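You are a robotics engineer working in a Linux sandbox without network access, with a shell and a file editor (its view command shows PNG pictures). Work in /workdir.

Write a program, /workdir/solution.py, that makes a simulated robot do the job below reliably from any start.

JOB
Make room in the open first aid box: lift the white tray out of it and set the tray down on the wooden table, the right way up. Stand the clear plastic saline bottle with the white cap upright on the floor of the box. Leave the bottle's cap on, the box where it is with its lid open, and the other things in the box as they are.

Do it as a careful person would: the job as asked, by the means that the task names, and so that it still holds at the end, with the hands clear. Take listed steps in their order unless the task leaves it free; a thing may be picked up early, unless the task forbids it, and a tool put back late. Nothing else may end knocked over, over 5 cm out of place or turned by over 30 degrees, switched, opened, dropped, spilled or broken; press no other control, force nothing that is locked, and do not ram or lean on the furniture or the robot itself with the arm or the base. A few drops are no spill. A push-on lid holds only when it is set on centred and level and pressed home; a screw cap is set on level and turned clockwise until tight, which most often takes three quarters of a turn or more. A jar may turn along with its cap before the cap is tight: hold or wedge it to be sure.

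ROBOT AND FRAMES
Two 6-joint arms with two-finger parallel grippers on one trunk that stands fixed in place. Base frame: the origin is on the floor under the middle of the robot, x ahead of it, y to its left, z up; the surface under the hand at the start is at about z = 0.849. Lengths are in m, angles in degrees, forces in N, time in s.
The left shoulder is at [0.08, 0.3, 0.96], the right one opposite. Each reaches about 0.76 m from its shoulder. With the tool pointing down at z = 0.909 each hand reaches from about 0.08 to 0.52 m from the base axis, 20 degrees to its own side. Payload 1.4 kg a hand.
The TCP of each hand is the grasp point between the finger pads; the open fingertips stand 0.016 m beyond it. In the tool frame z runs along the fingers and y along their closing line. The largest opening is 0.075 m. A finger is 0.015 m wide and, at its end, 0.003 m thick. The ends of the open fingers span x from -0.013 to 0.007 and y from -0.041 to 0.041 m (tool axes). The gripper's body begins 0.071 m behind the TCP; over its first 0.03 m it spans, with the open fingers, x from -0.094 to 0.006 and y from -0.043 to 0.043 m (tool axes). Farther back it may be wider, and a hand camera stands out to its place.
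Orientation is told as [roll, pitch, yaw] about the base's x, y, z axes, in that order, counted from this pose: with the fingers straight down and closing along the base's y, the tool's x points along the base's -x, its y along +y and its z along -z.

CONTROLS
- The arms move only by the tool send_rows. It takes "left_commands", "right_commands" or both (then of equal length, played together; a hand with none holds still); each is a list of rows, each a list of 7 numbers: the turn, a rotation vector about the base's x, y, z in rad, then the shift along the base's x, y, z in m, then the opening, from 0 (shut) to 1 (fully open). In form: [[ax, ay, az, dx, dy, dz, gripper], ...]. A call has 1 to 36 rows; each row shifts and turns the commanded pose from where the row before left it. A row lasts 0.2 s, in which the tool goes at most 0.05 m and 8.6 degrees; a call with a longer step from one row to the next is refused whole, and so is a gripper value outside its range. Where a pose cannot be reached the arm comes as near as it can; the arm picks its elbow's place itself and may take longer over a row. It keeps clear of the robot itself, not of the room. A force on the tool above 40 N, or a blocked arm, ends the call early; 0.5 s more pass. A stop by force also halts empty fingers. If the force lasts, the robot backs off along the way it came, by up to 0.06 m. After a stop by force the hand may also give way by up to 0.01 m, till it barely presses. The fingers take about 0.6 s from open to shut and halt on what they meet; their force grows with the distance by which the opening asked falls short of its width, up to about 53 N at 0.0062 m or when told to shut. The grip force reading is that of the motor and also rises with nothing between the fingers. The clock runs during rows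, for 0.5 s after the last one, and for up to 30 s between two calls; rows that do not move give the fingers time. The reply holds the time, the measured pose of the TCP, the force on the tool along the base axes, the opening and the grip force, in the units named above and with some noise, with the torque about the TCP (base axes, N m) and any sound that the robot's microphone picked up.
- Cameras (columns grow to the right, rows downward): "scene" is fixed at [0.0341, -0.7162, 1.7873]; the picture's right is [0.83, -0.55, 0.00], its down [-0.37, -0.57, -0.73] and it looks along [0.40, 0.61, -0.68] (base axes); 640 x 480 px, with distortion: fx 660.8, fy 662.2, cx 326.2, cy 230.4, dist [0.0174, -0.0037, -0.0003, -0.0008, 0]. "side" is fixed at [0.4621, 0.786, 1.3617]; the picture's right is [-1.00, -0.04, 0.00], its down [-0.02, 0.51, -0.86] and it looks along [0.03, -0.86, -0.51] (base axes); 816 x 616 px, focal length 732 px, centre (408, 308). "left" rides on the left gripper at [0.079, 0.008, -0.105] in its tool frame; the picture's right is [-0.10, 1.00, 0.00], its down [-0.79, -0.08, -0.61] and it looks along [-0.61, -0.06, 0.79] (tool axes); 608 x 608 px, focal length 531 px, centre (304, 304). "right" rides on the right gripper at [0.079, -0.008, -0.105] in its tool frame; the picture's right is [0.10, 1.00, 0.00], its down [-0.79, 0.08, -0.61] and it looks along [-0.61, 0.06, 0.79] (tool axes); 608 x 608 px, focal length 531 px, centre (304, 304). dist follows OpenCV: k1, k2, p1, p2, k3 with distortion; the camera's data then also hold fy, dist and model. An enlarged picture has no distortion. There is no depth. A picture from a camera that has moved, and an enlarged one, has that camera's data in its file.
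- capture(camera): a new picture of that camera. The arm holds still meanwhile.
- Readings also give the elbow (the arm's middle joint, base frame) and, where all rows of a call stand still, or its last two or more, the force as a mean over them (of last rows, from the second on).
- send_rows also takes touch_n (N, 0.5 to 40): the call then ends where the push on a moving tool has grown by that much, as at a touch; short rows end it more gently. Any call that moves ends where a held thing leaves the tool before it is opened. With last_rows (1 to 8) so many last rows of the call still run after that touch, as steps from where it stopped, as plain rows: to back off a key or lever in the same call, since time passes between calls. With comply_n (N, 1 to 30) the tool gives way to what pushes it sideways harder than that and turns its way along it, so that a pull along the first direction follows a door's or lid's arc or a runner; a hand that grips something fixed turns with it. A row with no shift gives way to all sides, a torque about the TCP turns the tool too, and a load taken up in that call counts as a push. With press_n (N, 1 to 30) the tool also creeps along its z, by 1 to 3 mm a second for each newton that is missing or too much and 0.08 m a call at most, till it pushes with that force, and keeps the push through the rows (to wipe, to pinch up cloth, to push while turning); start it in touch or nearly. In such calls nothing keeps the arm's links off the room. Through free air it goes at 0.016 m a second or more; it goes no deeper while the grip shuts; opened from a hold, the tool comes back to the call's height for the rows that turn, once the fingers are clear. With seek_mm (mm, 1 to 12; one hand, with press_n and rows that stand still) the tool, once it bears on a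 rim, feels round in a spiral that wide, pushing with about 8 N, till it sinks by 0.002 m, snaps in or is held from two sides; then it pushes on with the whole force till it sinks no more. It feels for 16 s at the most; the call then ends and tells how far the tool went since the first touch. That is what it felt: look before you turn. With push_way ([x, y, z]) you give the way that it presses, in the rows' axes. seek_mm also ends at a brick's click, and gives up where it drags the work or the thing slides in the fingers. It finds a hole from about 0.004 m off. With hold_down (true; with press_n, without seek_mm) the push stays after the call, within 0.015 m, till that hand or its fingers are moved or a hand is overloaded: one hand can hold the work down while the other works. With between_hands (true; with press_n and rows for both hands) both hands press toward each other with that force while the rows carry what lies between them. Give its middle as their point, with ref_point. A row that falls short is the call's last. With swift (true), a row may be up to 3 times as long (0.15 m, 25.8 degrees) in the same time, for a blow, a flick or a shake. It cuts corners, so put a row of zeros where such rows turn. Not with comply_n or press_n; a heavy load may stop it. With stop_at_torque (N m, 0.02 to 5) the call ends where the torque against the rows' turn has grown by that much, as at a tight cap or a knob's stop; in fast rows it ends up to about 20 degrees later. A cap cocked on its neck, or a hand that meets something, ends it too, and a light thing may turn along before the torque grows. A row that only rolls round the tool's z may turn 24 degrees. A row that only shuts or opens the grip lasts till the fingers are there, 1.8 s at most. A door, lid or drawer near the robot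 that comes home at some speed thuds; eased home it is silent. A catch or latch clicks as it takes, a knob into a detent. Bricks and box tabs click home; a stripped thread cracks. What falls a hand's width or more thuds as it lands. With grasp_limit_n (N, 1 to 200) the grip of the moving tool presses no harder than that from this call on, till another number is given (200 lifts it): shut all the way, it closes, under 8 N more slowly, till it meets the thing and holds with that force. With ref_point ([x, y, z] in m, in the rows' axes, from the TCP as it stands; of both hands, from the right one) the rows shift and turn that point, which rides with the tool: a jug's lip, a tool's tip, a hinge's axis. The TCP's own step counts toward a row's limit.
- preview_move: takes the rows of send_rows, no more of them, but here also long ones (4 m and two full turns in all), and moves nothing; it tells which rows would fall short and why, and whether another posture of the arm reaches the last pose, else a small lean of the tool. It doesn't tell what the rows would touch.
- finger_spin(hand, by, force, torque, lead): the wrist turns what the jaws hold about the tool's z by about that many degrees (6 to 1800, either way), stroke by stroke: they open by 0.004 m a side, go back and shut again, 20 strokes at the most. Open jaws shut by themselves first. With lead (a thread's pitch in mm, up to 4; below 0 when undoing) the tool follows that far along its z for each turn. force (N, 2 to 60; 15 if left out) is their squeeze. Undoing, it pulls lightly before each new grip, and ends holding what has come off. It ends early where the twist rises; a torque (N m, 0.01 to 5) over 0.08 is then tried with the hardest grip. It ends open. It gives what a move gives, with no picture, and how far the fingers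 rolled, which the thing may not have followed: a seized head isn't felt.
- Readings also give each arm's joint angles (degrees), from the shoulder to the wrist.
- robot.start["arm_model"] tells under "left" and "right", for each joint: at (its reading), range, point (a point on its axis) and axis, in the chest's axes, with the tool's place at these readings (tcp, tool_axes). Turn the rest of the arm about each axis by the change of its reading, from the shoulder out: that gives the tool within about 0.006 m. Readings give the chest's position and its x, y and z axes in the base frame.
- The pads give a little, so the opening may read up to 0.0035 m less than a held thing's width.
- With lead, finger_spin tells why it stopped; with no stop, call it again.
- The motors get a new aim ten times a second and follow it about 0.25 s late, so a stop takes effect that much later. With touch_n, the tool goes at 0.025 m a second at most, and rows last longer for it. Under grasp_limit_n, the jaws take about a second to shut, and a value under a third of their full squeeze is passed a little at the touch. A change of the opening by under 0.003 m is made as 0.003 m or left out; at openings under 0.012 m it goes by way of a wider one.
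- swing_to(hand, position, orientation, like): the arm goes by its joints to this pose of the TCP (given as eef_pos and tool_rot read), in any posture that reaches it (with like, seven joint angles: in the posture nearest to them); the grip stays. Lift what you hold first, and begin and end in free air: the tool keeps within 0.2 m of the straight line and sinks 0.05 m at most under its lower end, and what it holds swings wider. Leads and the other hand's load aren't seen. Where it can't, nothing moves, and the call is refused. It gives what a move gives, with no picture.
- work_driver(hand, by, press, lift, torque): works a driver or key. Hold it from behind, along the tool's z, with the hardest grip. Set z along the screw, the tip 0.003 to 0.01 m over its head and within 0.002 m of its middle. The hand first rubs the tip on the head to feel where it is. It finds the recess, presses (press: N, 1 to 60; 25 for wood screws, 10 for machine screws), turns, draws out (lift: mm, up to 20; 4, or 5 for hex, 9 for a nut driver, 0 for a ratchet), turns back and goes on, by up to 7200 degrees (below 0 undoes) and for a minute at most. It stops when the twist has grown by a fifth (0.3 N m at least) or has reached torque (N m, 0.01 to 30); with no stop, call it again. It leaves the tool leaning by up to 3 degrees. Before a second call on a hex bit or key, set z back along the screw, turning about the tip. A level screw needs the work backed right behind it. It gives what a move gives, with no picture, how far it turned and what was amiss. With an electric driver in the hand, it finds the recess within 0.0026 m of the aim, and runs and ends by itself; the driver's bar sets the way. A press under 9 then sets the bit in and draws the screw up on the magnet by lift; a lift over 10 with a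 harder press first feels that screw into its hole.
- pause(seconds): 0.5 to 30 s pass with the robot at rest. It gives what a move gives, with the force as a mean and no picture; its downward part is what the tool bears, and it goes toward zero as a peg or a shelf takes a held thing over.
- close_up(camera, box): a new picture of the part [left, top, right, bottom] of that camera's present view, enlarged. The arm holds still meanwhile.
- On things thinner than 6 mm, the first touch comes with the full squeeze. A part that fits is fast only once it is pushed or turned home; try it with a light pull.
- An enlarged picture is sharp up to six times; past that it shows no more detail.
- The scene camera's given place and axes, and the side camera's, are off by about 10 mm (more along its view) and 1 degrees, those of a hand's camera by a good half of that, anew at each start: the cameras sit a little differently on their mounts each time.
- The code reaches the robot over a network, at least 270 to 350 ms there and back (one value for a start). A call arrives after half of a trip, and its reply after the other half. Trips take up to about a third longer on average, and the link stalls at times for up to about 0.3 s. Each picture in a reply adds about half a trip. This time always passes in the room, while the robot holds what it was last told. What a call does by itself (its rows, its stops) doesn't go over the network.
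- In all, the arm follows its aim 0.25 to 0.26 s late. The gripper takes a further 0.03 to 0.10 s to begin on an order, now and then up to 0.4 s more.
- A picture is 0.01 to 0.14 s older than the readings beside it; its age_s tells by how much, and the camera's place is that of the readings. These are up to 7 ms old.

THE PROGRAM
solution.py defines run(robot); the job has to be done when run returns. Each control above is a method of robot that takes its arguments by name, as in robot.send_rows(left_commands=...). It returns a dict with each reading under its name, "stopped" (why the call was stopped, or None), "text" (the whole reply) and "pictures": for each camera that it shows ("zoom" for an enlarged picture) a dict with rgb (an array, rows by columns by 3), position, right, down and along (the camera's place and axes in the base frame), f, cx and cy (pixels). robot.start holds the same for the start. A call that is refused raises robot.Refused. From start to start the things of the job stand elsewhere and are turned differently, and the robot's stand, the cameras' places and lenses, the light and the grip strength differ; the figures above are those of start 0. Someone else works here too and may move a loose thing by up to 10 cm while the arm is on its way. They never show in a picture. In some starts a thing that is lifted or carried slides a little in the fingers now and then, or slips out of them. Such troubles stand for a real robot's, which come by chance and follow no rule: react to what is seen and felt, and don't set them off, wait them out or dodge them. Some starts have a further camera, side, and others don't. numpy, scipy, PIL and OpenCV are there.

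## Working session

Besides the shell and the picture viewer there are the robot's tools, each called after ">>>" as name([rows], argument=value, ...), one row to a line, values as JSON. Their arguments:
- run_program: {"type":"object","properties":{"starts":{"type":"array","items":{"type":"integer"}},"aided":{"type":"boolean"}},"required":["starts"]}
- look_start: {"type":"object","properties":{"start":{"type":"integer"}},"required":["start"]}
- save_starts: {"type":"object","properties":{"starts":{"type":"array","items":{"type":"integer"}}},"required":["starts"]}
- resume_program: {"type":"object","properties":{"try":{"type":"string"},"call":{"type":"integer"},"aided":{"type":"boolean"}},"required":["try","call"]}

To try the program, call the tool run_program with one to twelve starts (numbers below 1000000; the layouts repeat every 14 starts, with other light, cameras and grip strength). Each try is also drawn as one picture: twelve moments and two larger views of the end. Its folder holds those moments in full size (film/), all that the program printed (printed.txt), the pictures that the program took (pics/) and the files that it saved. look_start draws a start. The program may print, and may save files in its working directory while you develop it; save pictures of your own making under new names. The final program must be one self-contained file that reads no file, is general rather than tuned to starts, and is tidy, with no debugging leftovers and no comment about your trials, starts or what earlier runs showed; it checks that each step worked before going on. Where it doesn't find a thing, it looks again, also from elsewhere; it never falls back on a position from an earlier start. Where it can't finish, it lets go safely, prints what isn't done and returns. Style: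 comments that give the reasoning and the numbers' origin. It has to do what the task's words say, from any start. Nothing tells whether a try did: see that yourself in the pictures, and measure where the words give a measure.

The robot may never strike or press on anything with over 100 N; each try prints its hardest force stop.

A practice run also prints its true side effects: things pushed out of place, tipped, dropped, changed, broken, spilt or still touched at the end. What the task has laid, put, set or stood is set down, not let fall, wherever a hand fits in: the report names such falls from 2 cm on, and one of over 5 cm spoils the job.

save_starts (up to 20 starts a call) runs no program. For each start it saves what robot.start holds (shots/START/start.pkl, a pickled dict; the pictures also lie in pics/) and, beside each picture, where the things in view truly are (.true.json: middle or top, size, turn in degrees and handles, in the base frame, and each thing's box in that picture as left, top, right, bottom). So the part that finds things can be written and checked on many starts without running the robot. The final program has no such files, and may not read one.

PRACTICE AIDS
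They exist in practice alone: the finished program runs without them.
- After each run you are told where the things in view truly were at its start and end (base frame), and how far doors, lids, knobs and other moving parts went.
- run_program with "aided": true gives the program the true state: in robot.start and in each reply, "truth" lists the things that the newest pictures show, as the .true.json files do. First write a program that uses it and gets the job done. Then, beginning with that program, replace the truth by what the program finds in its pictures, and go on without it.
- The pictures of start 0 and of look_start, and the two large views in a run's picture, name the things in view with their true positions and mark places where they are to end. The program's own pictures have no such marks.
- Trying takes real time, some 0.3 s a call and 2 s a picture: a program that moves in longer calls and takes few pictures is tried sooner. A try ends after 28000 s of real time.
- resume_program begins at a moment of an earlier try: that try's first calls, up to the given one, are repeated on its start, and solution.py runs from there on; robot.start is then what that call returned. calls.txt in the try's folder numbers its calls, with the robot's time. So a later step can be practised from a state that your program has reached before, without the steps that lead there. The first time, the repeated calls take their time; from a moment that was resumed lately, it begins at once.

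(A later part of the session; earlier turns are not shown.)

>>> run_program(starts=[14,15,19,23,25,20], aided=true)

```text
start 14: the program ran to its end; ended at 405 s after 173 calls; force stops 0; side effects: saline bottle/cap is still touched; picture: runs/011_start14/film.png
truly, at the start (base frame, m): white tray middle [0.567, 0.308, 0.959], turned -87.0 degrees; wooden table top [0.73, -0.15, 0.851], turned -87.0 degrees; clear saline bottle middle [0.564, -0.026, 0.92], turned -137.0 degrees; green balm jar middle [0.536, 0.256, 0.879], turned -67.0 degrees; balm jar lid middle [0.536, 0.256, 0.901], turned -67.0 degrees; first aid box middle [0.573, 0.243, 0.914], turned -87.0 degrees; dark green carton middle [0.597, 0.266, 0.885], turned -86.0 degrees; white tape cover middle [0.644, -0.135, 0.865], turned -67.0 degrees; tape spool middle [0.644, -0.135, 0.865], turned -67.0 degrees; light blue carton middle [0.595, 0.222, 0.887], turned -86.0 degrees; gauze packet middle [0.727, -0.249, 0.856]; clear saline bottle cap middle [0.564, -0.026, 0.984], turned -137.0 degrees; bandage roll middle [0.739, -0.156, 0.864]; short bandage roll middle [0.783, -0.121, 0.864]; white tape cover middle [0.776, -0.08, 0.865], turned -137.0 degrees; tape spool middle [0.776, -0.08, 0.865], turned -137.0 degrees
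truly, at the end (base frame, m): white tray middle [0.485, -0.141, 0.867], turned -147.0 degrees; wooden table top [0.73, -0.15, 0.851], turned -87.0 degrees; clear saline bottle middle [0.535, -0.061, 0.985], turned -131.0 degrees; clear saline bottle cap middle [0.534, -0.062, 1.049], turned -131.0 degrees; white tape cover middle [0.644, -0.135, 0.865], turned -67.0 degrees; tape spool middle [0.644, -0.135, 0.865], turned -67.0 degrees; bandage roll middle [0.739, -0.156, 0.864]; white tape cover middle [0.776, -0.08, 0.865], turned -137.0 degrees; tape spool middle [0.776, -0.08, 0.865], turned -137.0 degrees; short bandage roll middle [0.783, -0.121, 0.864]; gauze packet middle [0.727, -0.249, 0.856]; light blue carton middle [0.596, 0.222, 0.887], turned -86.0 degrees; first aid box middle [0.574, 0.244, 0.914], turned -87.0 degrees; balm jar lid middle [0.536, 0.256, 0.901], turned -67.0 degrees; green balm jar middle [0.536, 0.256, 0.879], turned -67.0 degrees; first aid box lid middle [0.726, 0.251, 1.044], turned to 115.0 degrees (shut 0.0, open 115.0)
truly, parts that move: first aid box lid turns from 0 (shut) to 115 (open) degrees: 115 at the start, 115 to 115 on the way, 115 at the end; red carrying handle turns from 0 (shut) to 90 (open) degrees: 0 at the start, 0 to 0.1 on the way, 0.1 at the end; red latch turns from 0 (shut) to 80 (open) degrees: -20 at the start, -20 to -20 on the way, -20 at the end
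injected drop of tray
Trouble: the tray has left the fingers.
touch 0.006 7.5 [3.1 0.1 1.7] 0.8
injected drop of bottle
Trouble: the bottle has left the fingers.
Traceback (most recent call last):
  File "solution.py", line 2019, in run
    try: _run(_Robot(robot))
         ~~~~^^^^^^^^^^^^^^^
  File "solution.py", line 1923, in run
    if job.step():
       ~~~~~~~~^^
  File "solution.py", line 1886, in step
    self.put_down()
    ~~~~~~~~~~~~~^^
  File "solution.py", line 1785, in put_down
    body.travel(hand, body.posture(hand, self.tool_over(place, place.hover)))
                                         ~~~~~~~~~~~~~~^^^^^^^^^^^^^^^^^^^^
  File "solution.py", line 1773, in tool_over
    name, tilt = self.plan.name, self.tilt_at(place)
                                 ~~~~~~~~~~~~^^^^^^^
  File "solution.py", line 1768, in tilt_at
    tilt = lean_of(self.world.grip(self.plan.name)) - place.lean
           ~~~~~~~~~~~~~~~~~~~~~~~~~~~~~~~~~~~~~~~~~^~~~~~~~~~~~
TypeError: unsupported operand type(s) for -: 'float' and 'NoneType'

calls 174 real 459s cpu 95s

start 15: the program ran to its end; ended at 1016 s after 283 calls; force stops 0; side effects: saline bottle tipped; saline bottle was dropped, not set down; picture: runs/011_start15/film.png
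truly, at the start (base frame, m): white tray middle [0.546, 0.069, 0.96], turned -93.0 degrees; wooden table top [0.674, -0.227, 0.852], turned -93.0 degrees; clear saline bottle middle [0.353, -0.207, 0.921], turned -159.0 degrees; first aid box top [0.543, 0.004, 0.855], turned -93.0 degrees; clear saline bottle cap middle [0.353, -0.207, 0.985], turned -159.0 degrees; white tape cover middle [0.59, -0.204, 0.866], turned -73.0 degrees; tape spool middle [0.59, -0.204, 0.866], turned -73.0 degrees; gauze packet middle [0.662, -0.325, 0.857]; bandage roll middle [0.683, -0.233, 0.864]; green balm jar middle [0.51, 0.02, 0.88], turned -73.0 degrees; dark green carton middle [0.572, 0.024, 0.886], turned -92.0 degrees; light blue carton middle [0.567, -0.02, 0.888], turned -92.0 degrees; first aid box middle [0.547, 0.004, 0.915], turned -93.0 degrees; short bandage roll middle [0.73, -0.202, 0.865]; white tape cover middle [0.727, -0.161, 0.866], turned -143.0 degrees; tape spool middle [0.727, -0.161, 0.866], turned -143.0 degrees
truly, at the end (base frame, m): white tray middle [0.496, -0.4, 0.868], turned -80.0 degrees; wooden table top [0.674, -0.227, 0.852], turned -93.0 degrees; first aid box top [0.543, 0.004, 0.855], turned -93.0 degrees; white tape cover middle [0.59, -0.204, 0.866], turned -73.0 degrees; tape spool middle [0.59, -0.204, 0.866], turned -73.0 degrees; balm jar lid middle [0.511, 0.02, 0.902], turned -73.0 degrees; green balm jar middle [0.511, 0.02, 0.88], turned -73.0 degrees
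truly, parts that move: red latch turns from 0 (shut) to 80 (open) degrees: -20 at the start, -20 to -20 on the way, -20 at the end; first aid box lid turns from 0 (shut) to 115 (open) degrees: 115 at the start, 115 to 115 on the way, 115 at the end; red carrying handle turns from 0 (shut) to 90 (open) degrees: 0 at the start, 0 to 0.1 on the way, 0.1 at the end
injected drop of tray
Trouble: the tray has left the fingers.
touch 0.006 7.4 [ 1.7 -0.7  1.4] 1.0
injected drop of bottle
Trouble: the bottle has left the fingers.
Trouble: the bottle is nowhere to be seen.
Trouble: the bottle is nowhere to be seen.
Trouble: the bottle is nowhere to be seen.
Trouble: the bottle is nowhere to be seen.
Trouble: the bottle is nowhere to be seen.
Not done: the bottle has not been seen standing in the box.
calls 284 real 1342s cpu 416s

start 19: the program ran to its end; ended at 369 s after 136 calls; force stops 0; side effects: saline bottle/cap is still touched; picture: runs/011_start19/film.png
truly, at the start (base frame, m): white tray middle [0.466, 0.105, 0.951], turned -93.0 degrees; wooden table top [0.712, -0.233, 0.843], turned -93.0 degrees; clear saline bottle middle [0.424, -0.17, 0.912], turned 157.0 degrees; first aid box top [0.462, 0.041, 0.846], turned -93.0 degrees; clear saline bottle cap middle [0.424, -0.17, 0.976], turned 157.0 degrees; balm jar lid middle [0.429, 0.057, 0.893], turned -73.0 degrees; green balm jar middle [0.429, 0.057, 0.871], turned -73.0 degrees; white tape cover middle [0.628, -0.209, 0.857], turned -73.0 degrees; tape spool middle [0.628, -0.209, 0.857], turned -73.0 degrees; dark green carton middle [0.491, 0.06, 0.877], turned -92.0 degrees; first aid box middle [0.465, 0.04, 0.906], turned -93.0 degrees; light blue carton middle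 [0.485, 0.017, 0.879], turned -92.0 degrees; gauze packet middle [0.698, -0.33, 0.848]; bandage roll middle [0.721, -0.239, 0.855]; red carrying handle middle [0.618, 0.032, 1.008], turned to 0.0 degrees (shut 0.0, open 90.0); first aid box lid middle [0.617, 0.032, 1.035], turned to 115.0 degrees (shut 0.0, open 115.0)
truly, at the end (base frame, m): white tray middle [0.521, -0.269, 0.859], turned -89.0 degrees; wooden table top [0.712, -0.233, 0.843], turned -93.0 degrees; clear saline bottle middle [0.422, -0.199, 0.915], turned 156.0 degrees; first aid box top [0.462, 0.041, 0.846], turned -93.0 degrees; clear saline bottle cap middle [0.43, -0.192, 0.977], turned 156.0 degrees; light blue carton middle [0.485, 0.017, 0.879], turned -92.0 degrees; first aid box middle [0.465, 0.04, 0.906], turned -93.0 degrees; white tape cover middle [0.628, -0.209, 0.857], turned -73.0 degrees; tape spool middle [0.628, -0.209, 0.857], turned -73.0 degrees; balm jar lid middle [0.43, 0.057, 0.893], turned -73.0 degrees; green balm jar middle [0.43, 0.057, 0.871], turned -73.0 degrees; dark green carton middle [0.491, 0.061, 0.877], turned -92.0 degrees; red carrying handle middle [0.618, 0.031, 1.008], turned to 0.1 degrees (shut 0.0, open 90.0); first aid box lid middle [0.617, 0.032, 1.035], turned to 115.0 degrees (shut 0.0, open 115.0); red latch middle [0.623, 0.031, 1.125], turned to -20.0 degrees (shut 0.0, open 80.0); bandage roll middle [0.721, -0.239, 0.855]
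truly, parts that move: red carrying handle turns from 0 (shut) to 90 (open) degrees: 0 at the start, 0 to 0.1 on the way, 0.1 at the end; first aid box lid turns from 0 (shut) to 115 (open) degrees: 115 at the start, 115 to 115 on the way, 115 at the end; red latch turns from 0 (shut) to 80 (open) degrees: -20 at the start, -20 to -20 on the way, -20 at the end
injected drop of tray
Trouble: the tray has left the fingers.
touch 0.006 5.5 [0.8 1.4 0.1] 0.6
injected drop of bottle
Traceback (most recent call last):
  File "solution.py", line 2019, in run
    try: _run(_Robot(robot))
         ~~~~^^^^^^^^^^^^^^^
  File "solution.py", line 1923, in run
    if job.step():
       ~~~~~~~~^^
  File "solution.py", line 1886, in step
    self.put_down()
    ~~~~~~~~~~~~~^^
  File "solution.py", line 1785, in put_down
    body.travel(hand, body.posture(hand, self.tool_over(place, place.hover)))
                                         ~~~~~~~~~~~~~~^^^^^^^^^^^^^^^^^^^^
  File "solution.py", line 1773, in tool_over
    name, tilt = self.plan.name, self.tilt_at(place)
                                 ~~~~~~~~~~~~^^^^^^^
  File "solution.py", line 1768, in tilt_at
    tilt = lean_of(self.world.grip(self.plan.name)) - place.lean
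           ~~~~~~~~~~~~~~~~~~~~~~~~~~~~~~~~~~~~~~~~~^~~~~~~~~~~~
TypeError: unsupported operand type(s) for -: 'float' and 'NoneType'

calls 137 real 395s cpu 76s

start 23: the program ran to its end; ended at 285 s after 112 calls; force stops 0; side effects: aid tray was dropped, not set down; white tray was let fall 6 cm into its place; picture: runs/011_start23/film.png
truly, at the start (base frame, m): white tray middle [0.552, 0.311, 0.961], turned -90.0 degrees; wooden table top [0.693, -0.192, 0.853], turned -90.0 degrees; clear saline bottle middle [0.379, -0.021, 0.922], turned 143.0 degrees; green balm jar middle [0.518, 0.261, 0.881], turned -70.0 degrees; balm jar lid middle [0.518, 0.261, 0.903], turned -70.0 degrees; white tape cover middle [0.608, -0.173, 0.867], turned -70.0 degrees; tape spool middle [0.608, -0.173, 0.867], turned -70.0 degrees; first aid box middle [0.555, 0.246, 0.916], turned -90.0 degrees; dark green carton middle [0.58, 0.268, 0.887], turned -89.0 degrees; light blue carton middle [0.576, 0.224, 0.889], turned -89.0 degrees; gauze packet middle [0.685, -0.291, 0.858]; clear saline bottle cap middle [0.379, -0.021, 0.986], turned 143.0 degrees; bandage roll middle [0.702, -0.198, 0.865]; short bandage roll middle [0.747, -0.166, 0.866]; white tape cover middle [0.742, -0.125, 0.867], turned -140.0 degrees; tape spool middle [0.742, -0.125, 0.867], turned -140.0 degrees
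truly, at the end (base frame, m): white tray middle [0.563, 0.301, 0.961], turned -88.0 degrees; wooden table top [0.693, -0.192, 0.853], turned -90.0 degrees; clear saline bottle middle [0.379, -0.021, 0.922], turned 143.0 degrees; clear saline bottle cap middle [0.379, -0.021, 0.986], turned 143.0 degrees; balm jar lid middle [0.53, 0.262, 0.903], turned -68.0 degrees; green balm jar middle [0.53, 0.262, 0.881], turned -68.0 degrees; first aid box middle [0.568, 0.249, 0.916], turned -88.0 degrees; dark green carton middle [0.592, 0.271, 0.887], turned -87.0 degrees; light blue carton middle [0.59, 0.227, 0.889], turned -87.0 degrees; white tape cover middle [0.608, -0.173, 0.867], turned -70.0 degrees; tape spool middle [0.608, -0.173, 0.867], turned -70.0 degrees
truly, parts that move: first aid box lid turns from 0 (shut) to 115 (open) degrees: 115 at the start, 115 to 115 on the way, 115 at the end; red carrying handle turns from 0 (shut) to 90 (open) degrees: 0 at the start, 0 to 0.3 on the way, 0.3 at the end; red latch turns from 0 (shut) to 80 (open) degrees: -20 at the start, -20 to -20 on the way, -20 at the end
injected drop of tray
Trouble: the tray has left the fingers.
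Trouble: no place for the tray is within reach.
Trouble: no place for the tray is within reach.
Trouble: no place for the tray is within reach.
Trouble: no place for the tray is within reach.
Trouble: no place for the tray is within reach.
Trouble: no place for the tray is within reach.
Trouble: no place for the tray is within reach.
Not done: the tray has not been seen standing on the table.
Not done: the bottle has not been seen standing in the box.
calls 113 real 372s cpu 99s

start 25: the program ran to its end; ended at 512 s after 184 calls; force stops 0; side effects: saline bottle/cap is still touched; picture: runs/011_start25/film.png
truly, at the start (base frame, m): white tray middle [0.482, 0.169, 0.953], turned -87.0 degrees; wooden table top [0.684, -0.144, 0.846], turned -87.0 degrees; clear saline bottle middle [0.392, -0.172, 0.915], turned -57.0 degrees; clear saline bottle cap middle [0.392, -0.172, 0.979], turned -57.0 degrees; dark green carton middle [0.512, 0.127, 0.88], turned -86.0 degrees; first aid box middle [0.489, 0.105, 0.909], turned -87.0 degrees; light blue carton middle [0.511, 0.083, 0.882], turned -86.0 degrees; white tape cover middle [0.598, -0.13, 0.86], turned -67.0 degrees; tape spool middle [0.598, -0.13, 0.859], turned -67.0 degrees; gauze packet middle [0.681, -0.243, 0.851]; red carrying handle middle [0.642, 0.112, 1.011], turned to 0.0 degrees (shut 0.0, open 90.0); bandage roll middle [0.693, -0.15, 0.858]; first aid box lid middle [0.641, 0.113, 1.038], turned to 115.0 degrees (shut 0.0, open 115.0); short bandage roll middle [0.737, -0.115, 0.859]; red latch middle [0.647, 0.113, 1.128], turned to -20.0 degrees (shut 0.0, open 80.0); white tape cover middle [0.73, -0.074, 0.86], turned -137.0 degrees
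truly, at the end (base frame, m): white tray middle [0.56, -0.401, 0.861], turned -90.0 degrees; wooden table top [0.684, -0.144, 0.846], turned -87.0 degrees; clear saline bottle middle [0.357, -0.175, 0.978], turned -60.0 degrees; clear saline bottle cap middle [0.356, -0.175, 1.042], turned -60.0 degrees; white tape cover middle [0.598, -0.13, 0.86], turned -67.0 degrees; tape spool middle [0.598, -0.13, 0.859], turned -67.0 degrees; first aid box middle [0.491, 0.108, 0.909], turned -87.0 degrees; balm jar lid middle [0.454, 0.121, 0.896], turned -67.0 degrees; light blue carton middle [0.514, 0.087, 0.882], turned -86.0 degrees; green balm jar middle [0.454, 0.121, 0.874], turned -67.0 degrees; dark green carton middle [0.515, 0.131, 0.88], turned -86.0 degrees; gauze packet middle [0.681, -0.243, 0.851]; bandage roll middle [0.693, -0.15, 0.858]; first aid box lid middle [0.643, 0.116, 1.038], turned to 115.0 degrees (shut 0.0, open 115.0); red carrying handle middle [0.645, 0.116, 1.011], turned to 0.1 degrees (shut 0.0, open 90.0); red latch middle [0.649, 0.116, 1.128], turned to -20.0 degrees (shut 0.0, open 80.0)
truly, parts that move: red carrying handle turns from 0 (shut) to 90 (open) degrees: 0 at the start, 0 to 0.1 on the way, 0.1 at the end; first aid box lid turns from 0 (shut) to 115 (open) degrees: 115 at the start, 115 to 115 on the way, 115 at the end; red latch turns from 0 (shut) to 80 (open) degrees: -20 at the start, -20 to -20 on the way, -20 at the end
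injected drop of tray
Trouble: the tray has left the fingers.
touch 0.006 7.1 [ 6.7 -1.8  1.2] 0.5
injected drop of bottle
Trouble: the bottle has left the fingers.
Traceback (most recent call last):
  File "solution.py", line 2019, in run
    try: _run(_Robot(robot))
         ~~~~^^^^^^^^^^^^^^^
  File "solution.py", line 1923, in run
    if job.step():
       ~~~~~~~~^^
  File "solution.py", line 1886, in step
    self.put_down()
    ~~~~~~~~~~~~~^^
  File "solution.py", line 1785, in put_down
    body.travel(hand, body.posture(hand, self.tool_over(place, place.hover)))
                                         ~~~~~~~~~~~~~~^^^^^^^^^^^^^^^^^^^^
  File "solution.py", line 1773, in tool_over
    name, tilt = self.plan.name, self.tilt_at(place)
                                 ~~~~~~~~~~~~^^^^^^^
  File "solution.py", line 1768, in tilt_at
    tilt = lean_of(self.world.grip(self.plan.name)) - place.lean
           ~~~~~~~~~~~~~~~~~~~~~~~~~~~~~~~~~~~~~~~~~^~~~~~~~~~~~
TypeError: unsupported operand type(s) for -: 'float' and 'NoneType'

calls 185 real 571s cpu 120s

start 20: the program ran to its end; ended at 580 s after 236 calls; force stops 0; side effects: saline bottle is still touched; saline bottle/cap is still touched; picture: runs/011_start20/film.png
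truly, at the start (base frame, m): white tray middle [0.608, 0.163, 0.956], turned -90.0 degrees; wooden table top [0.7, -0.161, 0.849], turned -90.0 degrees; clear saline bottle middle [0.462, -0.062, 0.918], turned -35.0 degrees; first aid box top [0.608, 0.098, 0.852], turned -90.0 degrees; green balm jar middle [0.575, 0.112, 0.877], turned -70.0 degrees; balm jar lid middle [0.575, 0.112, 0.899], turned -70.0 degrees; clear saline bottle cap middle [0.462, -0.062, 0.982], turned -35.0 degrees; white tape cover middle [0.615, -0.142, 0.863], turned -70.0 degrees; tape spool middle [0.615, -0.142, 0.862], turned -70.0 degrees; first aid box middle [0.611, 0.098, 0.912], turned -90.0 degrees; gauze packet middle [0.692, -0.259, 0.854]; dark green carton middle [0.636, 0.119, 0.883], turned -89.0 degrees; light blue carton middle [0.633, 0.075, 0.885], turned -89.0 degrees; bandage roll middle [0.709, -0.167, 0.861]; short bandage roll middle [0.755, -0.134, 0.862]; white tape cover middle [0.75, -0.093, 0.863], turned -140.0 degrees
truly, at the end (base frame, m): white tray middle [0.531, 0.352, 0.864], turned -97.0 degrees; wooden table top [0.7, -0.161, 0.849], turned -90.0 degrees; clear saline bottle middle [0.561, -0.146, 0.959], turned 135.0 degrees; clear saline bottle cap middle [0.561, -0.146, 1.022], turned 135.0 degrees; white tape cover middle [0.622, -0.151, 0.863], turned -75.0 degrees; tape spool middle [0.622, -0.151, 0.862], turned -75.0 degrees; bandage roll middle [0.709, -0.167, 0.861]; gauze packet middle [0.692, -0.259, 0.854]; short bandage roll middle [0.755, -0.134, 0.862]; white tape cover middle [0.75, -0.093, 0.863], turned -140.0 degrees; tape spool middle [0.75, -0.093, 0.862], turned -140.0 degrees; light blue carton middle [0.633,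 0.078, 0.885], turned -90.0 degrees; first aid box middle [0.612, 0.101, 0.912], turned -91.0 degrees; balm jar lid middle [0.575, 0.115, 0.899], turned -70.0 degrees; green balm jar middle [0.575, 0.115, 0.877], turned -70.0 degrees; dark green carton middle [0.637, 0.122, 0.883], turned -89.0 degrees
truly, parts that move: first aid box lid turns from 0 (shut) to 115 (open) degrees: 115 at the start, 115 to 115 on the way, 115 at the end; red carrying handle turns from 0 (shut) to 90 (open) degrees: 0 at the start, 0 to 0.1 on the way, 0.1 at the end; red latch turns from 0 (shut) to 80 (open) degrees: -20 at the start, -20 to -20 on the way, -20 at the end
injected drop of tray
Trouble: the tray has left the fingers.
touch 0.006 1.2 [-6.  -0.8 -0.9] 9.0
touch 0.01 6.1 [4.  5.8 0.2] 0.1
Trouble: stopped in row 10 (left hand): the held thing left the tool; the commanded pose is now the measured one.
injected drop of bottle
Trouble: the bottle has left the fingers.
Traceback (most recent call last):
  File "solution.py", line 2019, in run
    try: _run(_Robot(robot))
         ~~~~^^^^^^^^^^^^^^^
  File "solution.py", line 1923, in run
    if job.step():
       ~~~~~~~~^^
  File "solution.py", line 1886, in step
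    self.put_down()
    ~~~~~~~~~~~~~^^
  File "solution.py", line 1785, in put_down
    body.travel(hand, body.posture(hand, self.tool_over(place, place.hover)))
                                         ~~~~~~~~~~~~~~^^^^^^^^^^^^^^^^^^^^
  File "solution.py", line 1773, in tool_over
    name, tilt = self.plan.name, self.tilt_at(place)
                                 ~~~~~~~~~~~~^^^^^^^
  File "solution.py", line 1768, in tilt_at
    tilt = lean_of(self.world.grip(self.plan.name)) - place.lean
           ~~~~~~~~~~~~~~~~~~~~~~~~~~~~~~~~~~~~~~~~~^~~~~~~~~~~~
TypeError: unsupported operand type(s) for -: 'float' and 'NoneType'

calls 237 real 656s cpu 121s
```

```bash
cd /workdir/dev; ls; wc -l src/*; cat mk.sh; cat src/90_job.py
```

```text
_all.py
ba.py
base.py
bot.py
bundle.py
devlog.py
ds.py
e1.py
e2.py
ed.py
f1.py
fing.py
fr.pkl
fr.py
fr2.py
fr3.py
k0.py
k1.py
lib.py
m1.py
m2.py
m3.py
m4.py
m5.py
mk.sh
mv.py
p1.py
pm.py
rf.py
rfb.py
src
src_v1
src_v2
st.py
sv.py
t1.py
t10.py
t2.py
t3.py
t4.py
t5.py
t6.py
t7.py
t8.py
t9.py
util.py
vf.py
    1 src/00_doc.py
  109 src/10_geometry.py
  215 src/20_shapes.py
  121 src/30_picture.py
  101 src/40_arm.py
  383 src/50_world.py
  188 src/60_space.py
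  153 src/70_body.py
  213 src/80_eyes.py
  189 src/85_plans.py
  255 src/90_job.py
 1928 total
#!/bin/bash
# mk.sh [dev|noside|final] [things to drop on purpose]
cd /workdir/dev
cat src/*.py > ../solution.py
if [ "$1" != final ]; then
  if [ "$1" = noside ]; then echo "NOSIDE=True" >> ../solution.py; else echo "NOSIDE=False" >> ../solution.py; fi
  echo "INJECT='$2'.split()" >> ../solution.py
  cat devlog.py >> ../solution.py
fi
python3 -m py_compile ../solution.py && wc -l ../solution.py
# ----------------------------------------------------------------------------
# The job.
# ----------------------------------------------------------------------------

class Job:
    # The gaps that the fingers read on a 2 mm wall, and on the 28 mm cap or the 49 mm body.
    HELD = {"tray": (1 * MM, 6 * MM), "bottle": (22 * MM, 54 * MM)}

    def __init__(self, robot):
        self.world = World(robot.start)
        self.space = Space(self.world)
        self.body = Body(robot, self.world, self.space)
        self.eyes = Eyes(self.world, self.space, self.body)
        self.planner = Planner(self.world, self.space)
        self.plan = None  # the move under way
        for hand in HANDS:
            self.world.sight_fingers(Picture(hand, robot.start["pictures"][hand]))

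    # -- handling

    def pick(self):
        world, body = self.world, self.body
        name, hand, grip, _ = self.plan

        def tool(above):
            return shifted(world.frame(name) @ inv(grip), UP * above)

        self.eyes.calibrate(hand)
        body.fingers(hand, self.planner.opening(name, grip))
        body.travel(hand, body.posture(hand, tool(HOVER)))
        # Look before every stage: the thing may have been moved meanwhile.
        for above, below in ((HOVER, 0.03), (0.03, 0), (0, 0)):
            before = tool(0)[:3, 3]
            seen = self.eyes.look(hand, name)
            if not seen:
                seen = self.eyes.confirm(name) or seen
            if seen is False or norm(tool(0)[:3, 3] - before) > 0.008 + above / 4:
                world.forget(name)
                raise Trouble(f"the {name} is not where it was")
            body.move(hand, tool(above), within=3 * MM + above / 20)
            body.move(hand, tool(below), within=2.5 * MM + below / 20)
        to_hang = is_lying(name, world.frame(name)) and not by_the_body(name, grip)
        body.fingers(hand, 0, body.LIGHT if to_hang else body.FIRM)
        if not self.holds(hand, name):
            raise Trouble(f"the fingers missed the {name}")
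        away = np.zeros(3)
        if (name, world.parent(name)) == ("tray", "box"):  # off the box's end wall
            away = -6 * MM * world.frame(name)[:3, 1]
        world.take(hand, name)
        if to_hang:  # raised by its cap, it turns between the pads till it hangs
            body.trace(hand, self.space.way_up(hand, world.joints(hand), 0.12), 0.006)
            body.fingers(hand, 0, body.FIRM)
        else:
            body.move(hand, shifted(world.frame(hand), UP * HOVER + away), pace=0.005)

    def holds(self, hand, name):
        """Whether the fingers have shut on something of this thing's width."""
        arm, (least, most) = self.world.arms[hand], self.HELD[name]
        for _ in range(3):
            if arm.read_squeeze(self.world.reading) < self.body.squeeze[hand] / 3:
                self.body.fingers(hand, 0)  # they are still closing
        return least < arm.read_gap(self.world.reading) < most

    def check_load(self, hand, name, pressed=0):
        """Feel that the thing is still in the fingers, and see how it sits there now."""
        if not self.holds(hand, name):
            raise Trouble(f"the {name} has left the fingers")
        if not self.eyes.see_load(hand, name, pressed):
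            raise Trouble(f"the {name} is not seen in the fingers")

    def places_for(self, name):
        """The planned place, and others in case the grip has slid or the place is taken."""
        planner, planned = self.planner, self.plan.place
        near = (self.world.frame(planned.parent) @ planned.frame)[:3, 3]
        if planned.parent == "box":
            yield from planner.floor_places()
            near = self.handy_spot()
        elif planner.is_free(name, planned):
            yield planned
        yield from planner.table_places(name, near)

    def check_place(self, name, place):
        """Make sure that nothing has been moved while the load was on its way."""
        for other in self.world.things():
            if other != name and self.eyes.confirm(other) is False:
                self.world.forget(other)
                raise Trouble(f"the {other} is not where it was")
        if place.parent == "table":
            self.eyes.glance_at_table()
            if not self.planner.is_free(name, place):
                raise Trouble(f"the place for the {name} is taken")

    def tilt_at(self, place):
        """How far the load will be tipped when it lands. The hand makes up for a little."""
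        tilt = lean_of(self.world.grip(self.plan.name)) - place.lean
        return tilt if place.parent == "table" and abs(tilt) > 4 else 0

    def tool_over(self, place, above, levelled=0):
        """The tool's pose with the load so high over a place, and that part of its tilt undone."""
        name, tilt = self.plan.name, self.tilt_at(place)
        goal = shifted(self.world.frame(place.parent) @ place.frame, UP * above)
        grip = pivoted(self.world.grip(name), -levelled * tilt)
        return landing(name, goal, grip, (1 - levelled) * tilt)

    def put_down(self):
        world, body = self.world, self.body
        name, hand = self.plan[:2]
        self.check_load(hand, name)
        place = self.planner.first_served(hand, name, world.grip(name), self.places_for(name))
        if place is None:
            raise Trouble(f"no place for the {name} is within reach")
        body.travel(hand, body.posture(hand, self.tool_over(place, place.hover)))
        heights = [place.hover, *(z for z in (0.085, 0.04, 0.012) if z < place.hover - 0.03)]
        for above, below in zip(heights, heights[1:] + [0.01]):
            self.check_load(hand, name)
            if above == place.hover:
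                self.check_place(name, place)
            if norm(step_between(world.frame(hand), self.tool_over(place, above))[3:]) > 0.03:
                raise Trouble(f"the {name} has slid so far that its way must be planned anew")
            body.move(hand, self.tool_over(place, above), within=5 * MM)
            body.move(hand, self.tool_over(place, below), within=4 * MM + below / 20, pace=0.006)
        self.settle(place)
        self.let_go(hand)
        if is_lying(name, place.frame):  # it may roll
            world.forget(name)
        else:
            world.release(name, place.parent)
            self.eyes.fallen.discard(name)
        body.rise(hand)

    def let_go(self, hand):
        self.body.fingers(hand, self.world.arms[hand].read_gap(self.world.reading) + 0.018)

    def settle(self, place):
        """Lower the load the last centimetre, till it rests level on its place."""
        world, body = self.world, self.body
        name, hand = self.plan[:2]
        # Joint friction swamps the force reading at such small loads, so the touch is told
        # from the hand staying behind its aim. The soft arm then presses with a newton or two.
        for depth in (0.006, 0.01, 0.014, 0.018):
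            path = [self.tool_over(place, -depth, part) for part in np.linspace(0, 1, 9)]
            body.straight(hand, path[0], 0.002, touching=True)
            tilt = self.tilt_at(place)
            if tilt:
                body.fingers(hand, 0, body.LIGHT)
                body.trace(hand, [body.posture(hand, tool) for tool in path], 0.004, touching=True)
                body.fingers(hand, 0, body.FIRM)
            behind = world.frame(hand)[2, 3] - path[-1][2, 3]
            self.check_load(hand, name, pressed=-tilt)
            rest = inv(world.frame(place.parent) @ place.frame) @ world.frame(name)
            print("touch", depth, round(behind / MM, 1), rest[:3, 3] / MM, round(tilt_of(rest), 1))
            if behind > 0.004 and rest[2, 3] < 0.012 and tilt_of(rest) < 6:
                return
        raise Trouble(f"the {name} has not come to rest on its place")

    # -- what to do next

    def tray_is_out(self):
        return self.world.parent("tray") == "table" and "tray" not in self.eyes.fallen

    def bottle_is_in(self):
        return self.world.parent("bottle") == "box" and "bottle" not in self.eyes.fallen

    def plan_tray(self):
        """Take the tray to the table; where there is no room for it, make some first."""
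        planner, world = self.planner, self.world
        # Beside the box's ends first, then all round it, and then a tighter place will do.
        for views, spare in (([(-0.03, 0.2), (-0.07, -0.2)], 0.022),
                             ([(0.07, 0.26), (-0.12, 0.24), (-0.17, 0), (-0.07, -0.33)], 0.014)):
            self.eyes.survey_table(views)
            plan = planner.plan("tray", planner.table_places("tray", world.frame("tray")[:3, 3], spare))
            if plan:
                return plan
        reserved = planner.place_without_bottle()
        return reserved and planner.plan("bottle", planner.table_places(
            "bottle", self.handy_spot(), reserved=reserved))

    def plan_bottle(self):
        """Take the bottle to the box; if no one grip serves both ends, stand it nearer first."""
        planner = self.planner
        self.eyes.glance_at_table()
        plan = None
        if tilt_of(self.world.frame("bottle")) < 10:
            self.eyes.survey_floor()
            plan = planner.plan("bottle", planner.floor_places())
        return plan or planner.plan("bottle", planner.table_places("bottle", self.handy_spot(), 0.02))

    def handy_spot(self):
        """A point that the arm nearer the box reaches with ease, toward the other arm."""
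        box = self.world.frame("box")[:3, 3]
        arm = min(self.world.arms.values(), key=lambda arm: norm(arm.base - box))
        return arm.base + turn("z", -40 * arm.side) @ (0.45, 0, 0)

    def step(self):
        """See how things stand, and make the move that comes next. True if none is left."""
        world = self.world
        for hand in HANDS:
            self.get_clear(hand)
        self.body.park_free_hands()
        holding = any(world.load(hand) for hand in HANDS)
        for name in SHAPES:
            if not holding or name not in world.things():
                self.eyes.locate(name)
        for name in ("tray", "bottle"):
            self.space.map_under(name)
        if not holding:
            if self.tray_is_out() and self.bottle_is_in():
                return True
            self.plan = self.plan_bottle() if self.tray_is_out() else self.plan_tray()
            if self.plan is None:
                raise Trouble("no grip and place go together")
            self.pick()
        self.put_down()
        return False

    def get_clear(self, hand):
        """From wherever a hand has stopped: settle what it holds, and raise it."""
        world, body, name = self.world, self.body, self.world.load(hand)
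        if name and not self.holds(hand, name):
            world.forget(name)
            self.eyes.fallen.add(name)
        if not world.load(hand) and body.gap[hand] == 0:
            self.let_go(hand)
        if not body.is_parked(hand):
            body.rise(hand)

    def give_up(self):
        """Lower what is still held till it rests, let it go, and take the hands away."""
        world, body = self.world, self.body
        for hand in HANDS:
            name = world.load(hand)
            if name:
                with suppress(Trouble):  # which is the touch, or the end of the reach
                    for _ in range(20):
                        body.move(hand, shifted(world.frame(hand), -0.025 * UP), pace=0.004)
                world.forget(name)
            with suppress(Trouble):
                self.get_clear(hand)
                body.park(hand)
        if not self.tray_is_out():
            print("Not done: the tray has not been seen standing on the table.")
        if not self.bottle_is_in():
            print("Not done: the bottle has not been seen standing in the box.")


def run(robot):
    job = Job(robot)
    for _ in range(8):  # the job takes three steps; the others are for troubles
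        try:
            if job.step():
                print("Done: the tray is on the table and the bottle stands in the box.")
                return
        except Trouble as trouble:
            print(f"Trouble: {trouble}.")
    job.give_up()
```

```bash
cd /workdir/dev; cat src/85_plans.py
```

```text
# ----------------------------------------------------------------------------
# Choosing grips and places.
# ----------------------------------------------------------------------------

# A pose in a parent's frame, the height from which to come straight down on it, and the
# fingers' lean once the load stands level there, if it may land tilted.
Place = namedtuple("Place", "parent frame hover lean", defaults=[None])
Plan = namedtuple("Plan", "name hand grip place")

HOVER = 0.06  # lifts the tray clear of the rim, and a load clear of the clutter


def is_lying(name, frame):
    return name == "bottle" and tilt_of(frame) > 10


def by_the_body(name, grip):
    return name == "bottle" and inv(grip)[2, 3] < 0.1


def landing(name, goal, grip, tilt):
    """The tool's pose when its load rests on a place, tipped forward on the edge of its foot."""
    closing = grip[1, :3]
    edge = np.sign(tilt) * {"tray": 0.07, "bottle": 0.022}[name] * np.cross(closing, UP)
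    return goal @ hinge(closing, edge, tilt) @ inv(grip)


class Planner:
    def __init__(self, world, space):
        self.world, self.space = world, space

    def opening(self, name, grip):
        """The fingers' gap for going round a thing."""
        if name == "tray":
            return 0.028  # its narrow compartment is 35 mm wide
        width = 2 * (BOTTLE_RADIUS if by_the_body(name, grip) else CAP_RADIUS)
        # A fallen bottle tends to roll till it touches something, which leaves little room.
        return width + (0.011 if is_lying(name, self.world.frame(name)) else 0.024)

    def holds(self, hand, name):
        """Ways to hold a thing: the tool's yaw, lean and place on it, and how poor each is."""
        frame = self.world.frame(name)
        if name == "tray":
            # Pinched in the middle of its straight wall, the tray has no wish to turn between
            # the pads. The cross divider takes less reach. The tips stay 4 mm off the floor.
            pinches = (0, WALL_Y), (-12, WALL_Y), (-30, DIVIDER_Y), (-42, DIVIDER_Y)
            for (x, y), lean in product(pinches, range(0, 69, 4)):
                for yaw, way in ((0, 1), (180, -1)):
                    yield yaw, lean, (x * way * MM, y, 23.5 * MM), abs(lean - 25) - 2 * x
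            return

        def cap(lean):  # the pad's reach down the cap changes with the lean
            return UP * np.interp(lean, (-90, 30, 60), (0.138, 0.133, 0.129))

        if not is_lying(name, frame):  # only the cap stands out of the box
            toward = heading(frame[:3, :3].T @ (frame[:3, 3] - self.world.arms[hand].base))
            for off, lean in product(range(-40, 41, 20), range(25, 76, 5)):
                yield toward + off, lean, cap(lean), lean
            return
        for roll, way, lean in product(range(-40, 41, 10), (0, 180), range(-140, 141, 10)):
            yaw = heading(frame[2]) + way + roll
            if -90 <= lean <= 120:  # beyond, the fingers or the camera would touch the body
                yield yaw, lean, cap(lean), abs(roll)
            if -140 <= lean <= -50 or 50 <= lean <= 140:
                for z in (0.06, 0.03):
                    yield yaw, lean, UP * z, abs(roll) + 100

    def grips(self, hand, name):
        """The grips with which the hand can come down on a thing, each with how awkward it is."""
        frame = self.world.frame(name)
        for yaw, lean, at, poor in self.holds(hand, name):
            tool = frame @ pose(tool_axes(yaw, lean), at)
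            if is_lying(name, frame):  # if the fingers don't close level, the lower one needs room
                tool = tool @ pose(at=-0.018 * abs(tool[2, 1]) * UP)
            grip = inv(tool) @ frame
            if self.can_descend(hand, name, grip, tool, HOVER):
                wrist = self.world.arms[hand].joints(tool)[4:]
                yield poor + norm(wrist - (90, 0)) / 3, hand, grip

    def can_descend(self, hand, name, grip, tool, hover):
        """Whether the tool can come straight down on a pose, with a little reach to spare."""
        arm = self.world.arms[hand]
        top = shifted(tool, UP * hover)
        if arm.joints(top, 2) is None or arm.joints(top @ pose(turn("y", 3))) is None:
            return False
        path = [arm.joints(shifted(tool, UP * z), 2) for z in np.linspace(0, hover, 5)]
        if any(joints is None for joints in path):
            return False
        # The balls stand 2 mm proud of the fingertips, which has to do for a fallen bottle.
        margin = 0 if is_lying(name, self.world.frame(name)) else 5 * MM
        return self.space.clearance(hand, path, self.opening(name, grip), but=[name]) > margin

    def first_served(self, hand, name, grip, places, may_pivot=True):
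        """The first of the places on which the hand can set a thing that it holds so.

        On the table, the thing may land on an edge and be turned level between the pads.
        """
        held = lean_of(grip)
        for place in places:
            if is_lying(name, place.frame) != by_the_body(name, grip):
                continue
            goal, yaws, leans = self.world.frame(place.parent) @ place.frame, [0], [held]
            if name == "bottle":  # it is round, so the hand may come from where it likes
                natural = (heading(goal[:3, 3] - self.world.arms[hand].base)
                           - heading((goal @ inv(grip))[:3, 1]) + 90)
                yaws = [natural + yaw for yaw in sorted(range(-180, 180, 20), key=abs)]
            stands_free = place.parent == "table" and not is_lying(name, place.frame)
            if may_pivot and stands_free:
                leans += sorted(range(20, 49, 7), key=lambda lean: abs(lean - held))
            for lean, yaw in product(leans, yaws):
                about = pose(turn("z", yaw))
                first = landing(name, goal @ about, grip, held - lean)
                last = goal @ about @ inv(pivoted(grip, lean - held))
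                if (self.can_descend(hand, name, grip, first, place.hover)
                        and self.can_descend(hand, name, grip, last, 0)):
                    return Place(place.parent, place.frame @ about, place.hover,
                                 lean if stands_free else None)
        return None

    def plan(self, name, places):
        """A hand and a grip that serve both the thing and the best place they can, or None."""
        frame = self.world.frame(name)
        options = sorted((option for hand in HANDS for option in self.grips(hand, name)),
                         key=lambda option: option[0])
        good = [option for option in options if option[0] < options[0][0] + 45]
        # A good grip counts for more than a good place.
        for some, may_pivot in ((good, tilt_of(frame) > 10), (options, False), (good, True)):
            for place, (_, hand, grip) in product(places, some):
                if self.first_served(hand, name, grip, [place], may_pivot):
                    return Plan(name, hand, grip, place)
        return None

    def table_room(self, name):
        """For each cell of the table, the distance to the nearest thing but this one."""
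        surface = self.space.table
        points = carry(self.world.frame("table"), surface.points)
        return np.min([surface.room.ravel(),  # the box is widest at its rim
                       *(self.space.things_distance(points + UP * z, [name]) for z in (0.02, 0.11))],
                      axis=0)

    def is_free(self, name, place):
        """Whether a place on the table is still bare."""
        under = SHAPES[name].distance(carry(inv(place.frame), self.space.table.points + 0.02 * UP))
        return self.table_room(name)[under < MM].min() > 5 * MM

    def table_places(self, name, near, spare=0.01, reserved=None):
        """Places with that much bare table all round, the roomiest and nearest first."""
        surface, room = self.space.table, self.table_room(name)
        if reserved:
            room = np.minimum(room, Tray.distance(carry(inv(reserved.frame), surface.points)) / 2)
        room = room.reshape(surface.room.shape).astype(np.float32)
        points = carry(self.world.frame("table"), surface.points).reshape(*room.shape, 3)
        reach = np.min([norm(points - arm.base, axis=2) for arm in self.world.arms.values()], 0)
        ticks = np.arange(-20, 21) * surface.cell
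        patch = np.stack(np.meshgrid(ticks, ticks, 0.02, indexing="ij"), -1)[:, :, 0]
        sample, ranked = (np.indices(room.shape) % 5 == 0).all(0), []
        ways = [(yaw, pose()) for yaw in range(-180, 180, 10)]
        if name == "bottle":  # upright, or else laid with its cap toward the robot
            laid = pose(turn("y", -90), (BOTTLE_HEIGHT / 2, 0, BOTTLE_RADIUS))
            ways = [(0, pose()), *((yaw, laid) for yaw in range(-60, 61, 30))]
        for yaw, attitude in ways:
            attitude = pose(turn("z", yaw)) @ attitude
            footprint = SHAPES[name].distance(carry(inv(attitude), patch)) < MM
            around = cv2.erode(room, footprint.astype(np.uint8))
            # A millimetre of room is worth 3 cm of way or 20 degrees of turning.
            merit = np.minimum(around, 0.032) - norm(points - near, axis=2) / 30 - abs(yaw) / 20 * MM
            peaks = merit == ndimage.maximum_filter(merit, 3)
            for cell in np.flatnonzero((peaks | sample) & (around > spare) & (reach < 0.68)):
                hover = HOVER if around.flat[cell] > self.space.MARGIN else BOTTLE_HEIGHT + 0.015
                ranked.append((merit.flat[cell],
                               Place("table", shifted(attitude, surface.points[cell]), hover)))
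        return [place for _, place in sorted(ranked, key=lambda entry: -entry[0])]

    def floor_places(self):
        """Places for the bottle on the box's bare floor, the roomiest first."""
        floor = self.space.floor
        room = ndimage.gaussian_filter(floor.room, 2).ravel()
        return [Place("box", pose(at=floor.points[cell]), BOX_RIM + 0.022)
                for cell in np.argsort(-room)[:40:4] if floor.room.flat[cell] > BOTTLE_RADIUS]

    def place_without_bottle(self):
        """Where the tray could go if the bottle were not in the way, or None."""
        world = self.world
        link = world.links.pop("bottle")
        plan = self.plan("tray", self.table_places("tray", world.frame("tray")[:3, 3]))
        world.links["bottle"] = link
        return plan and plan.place
```

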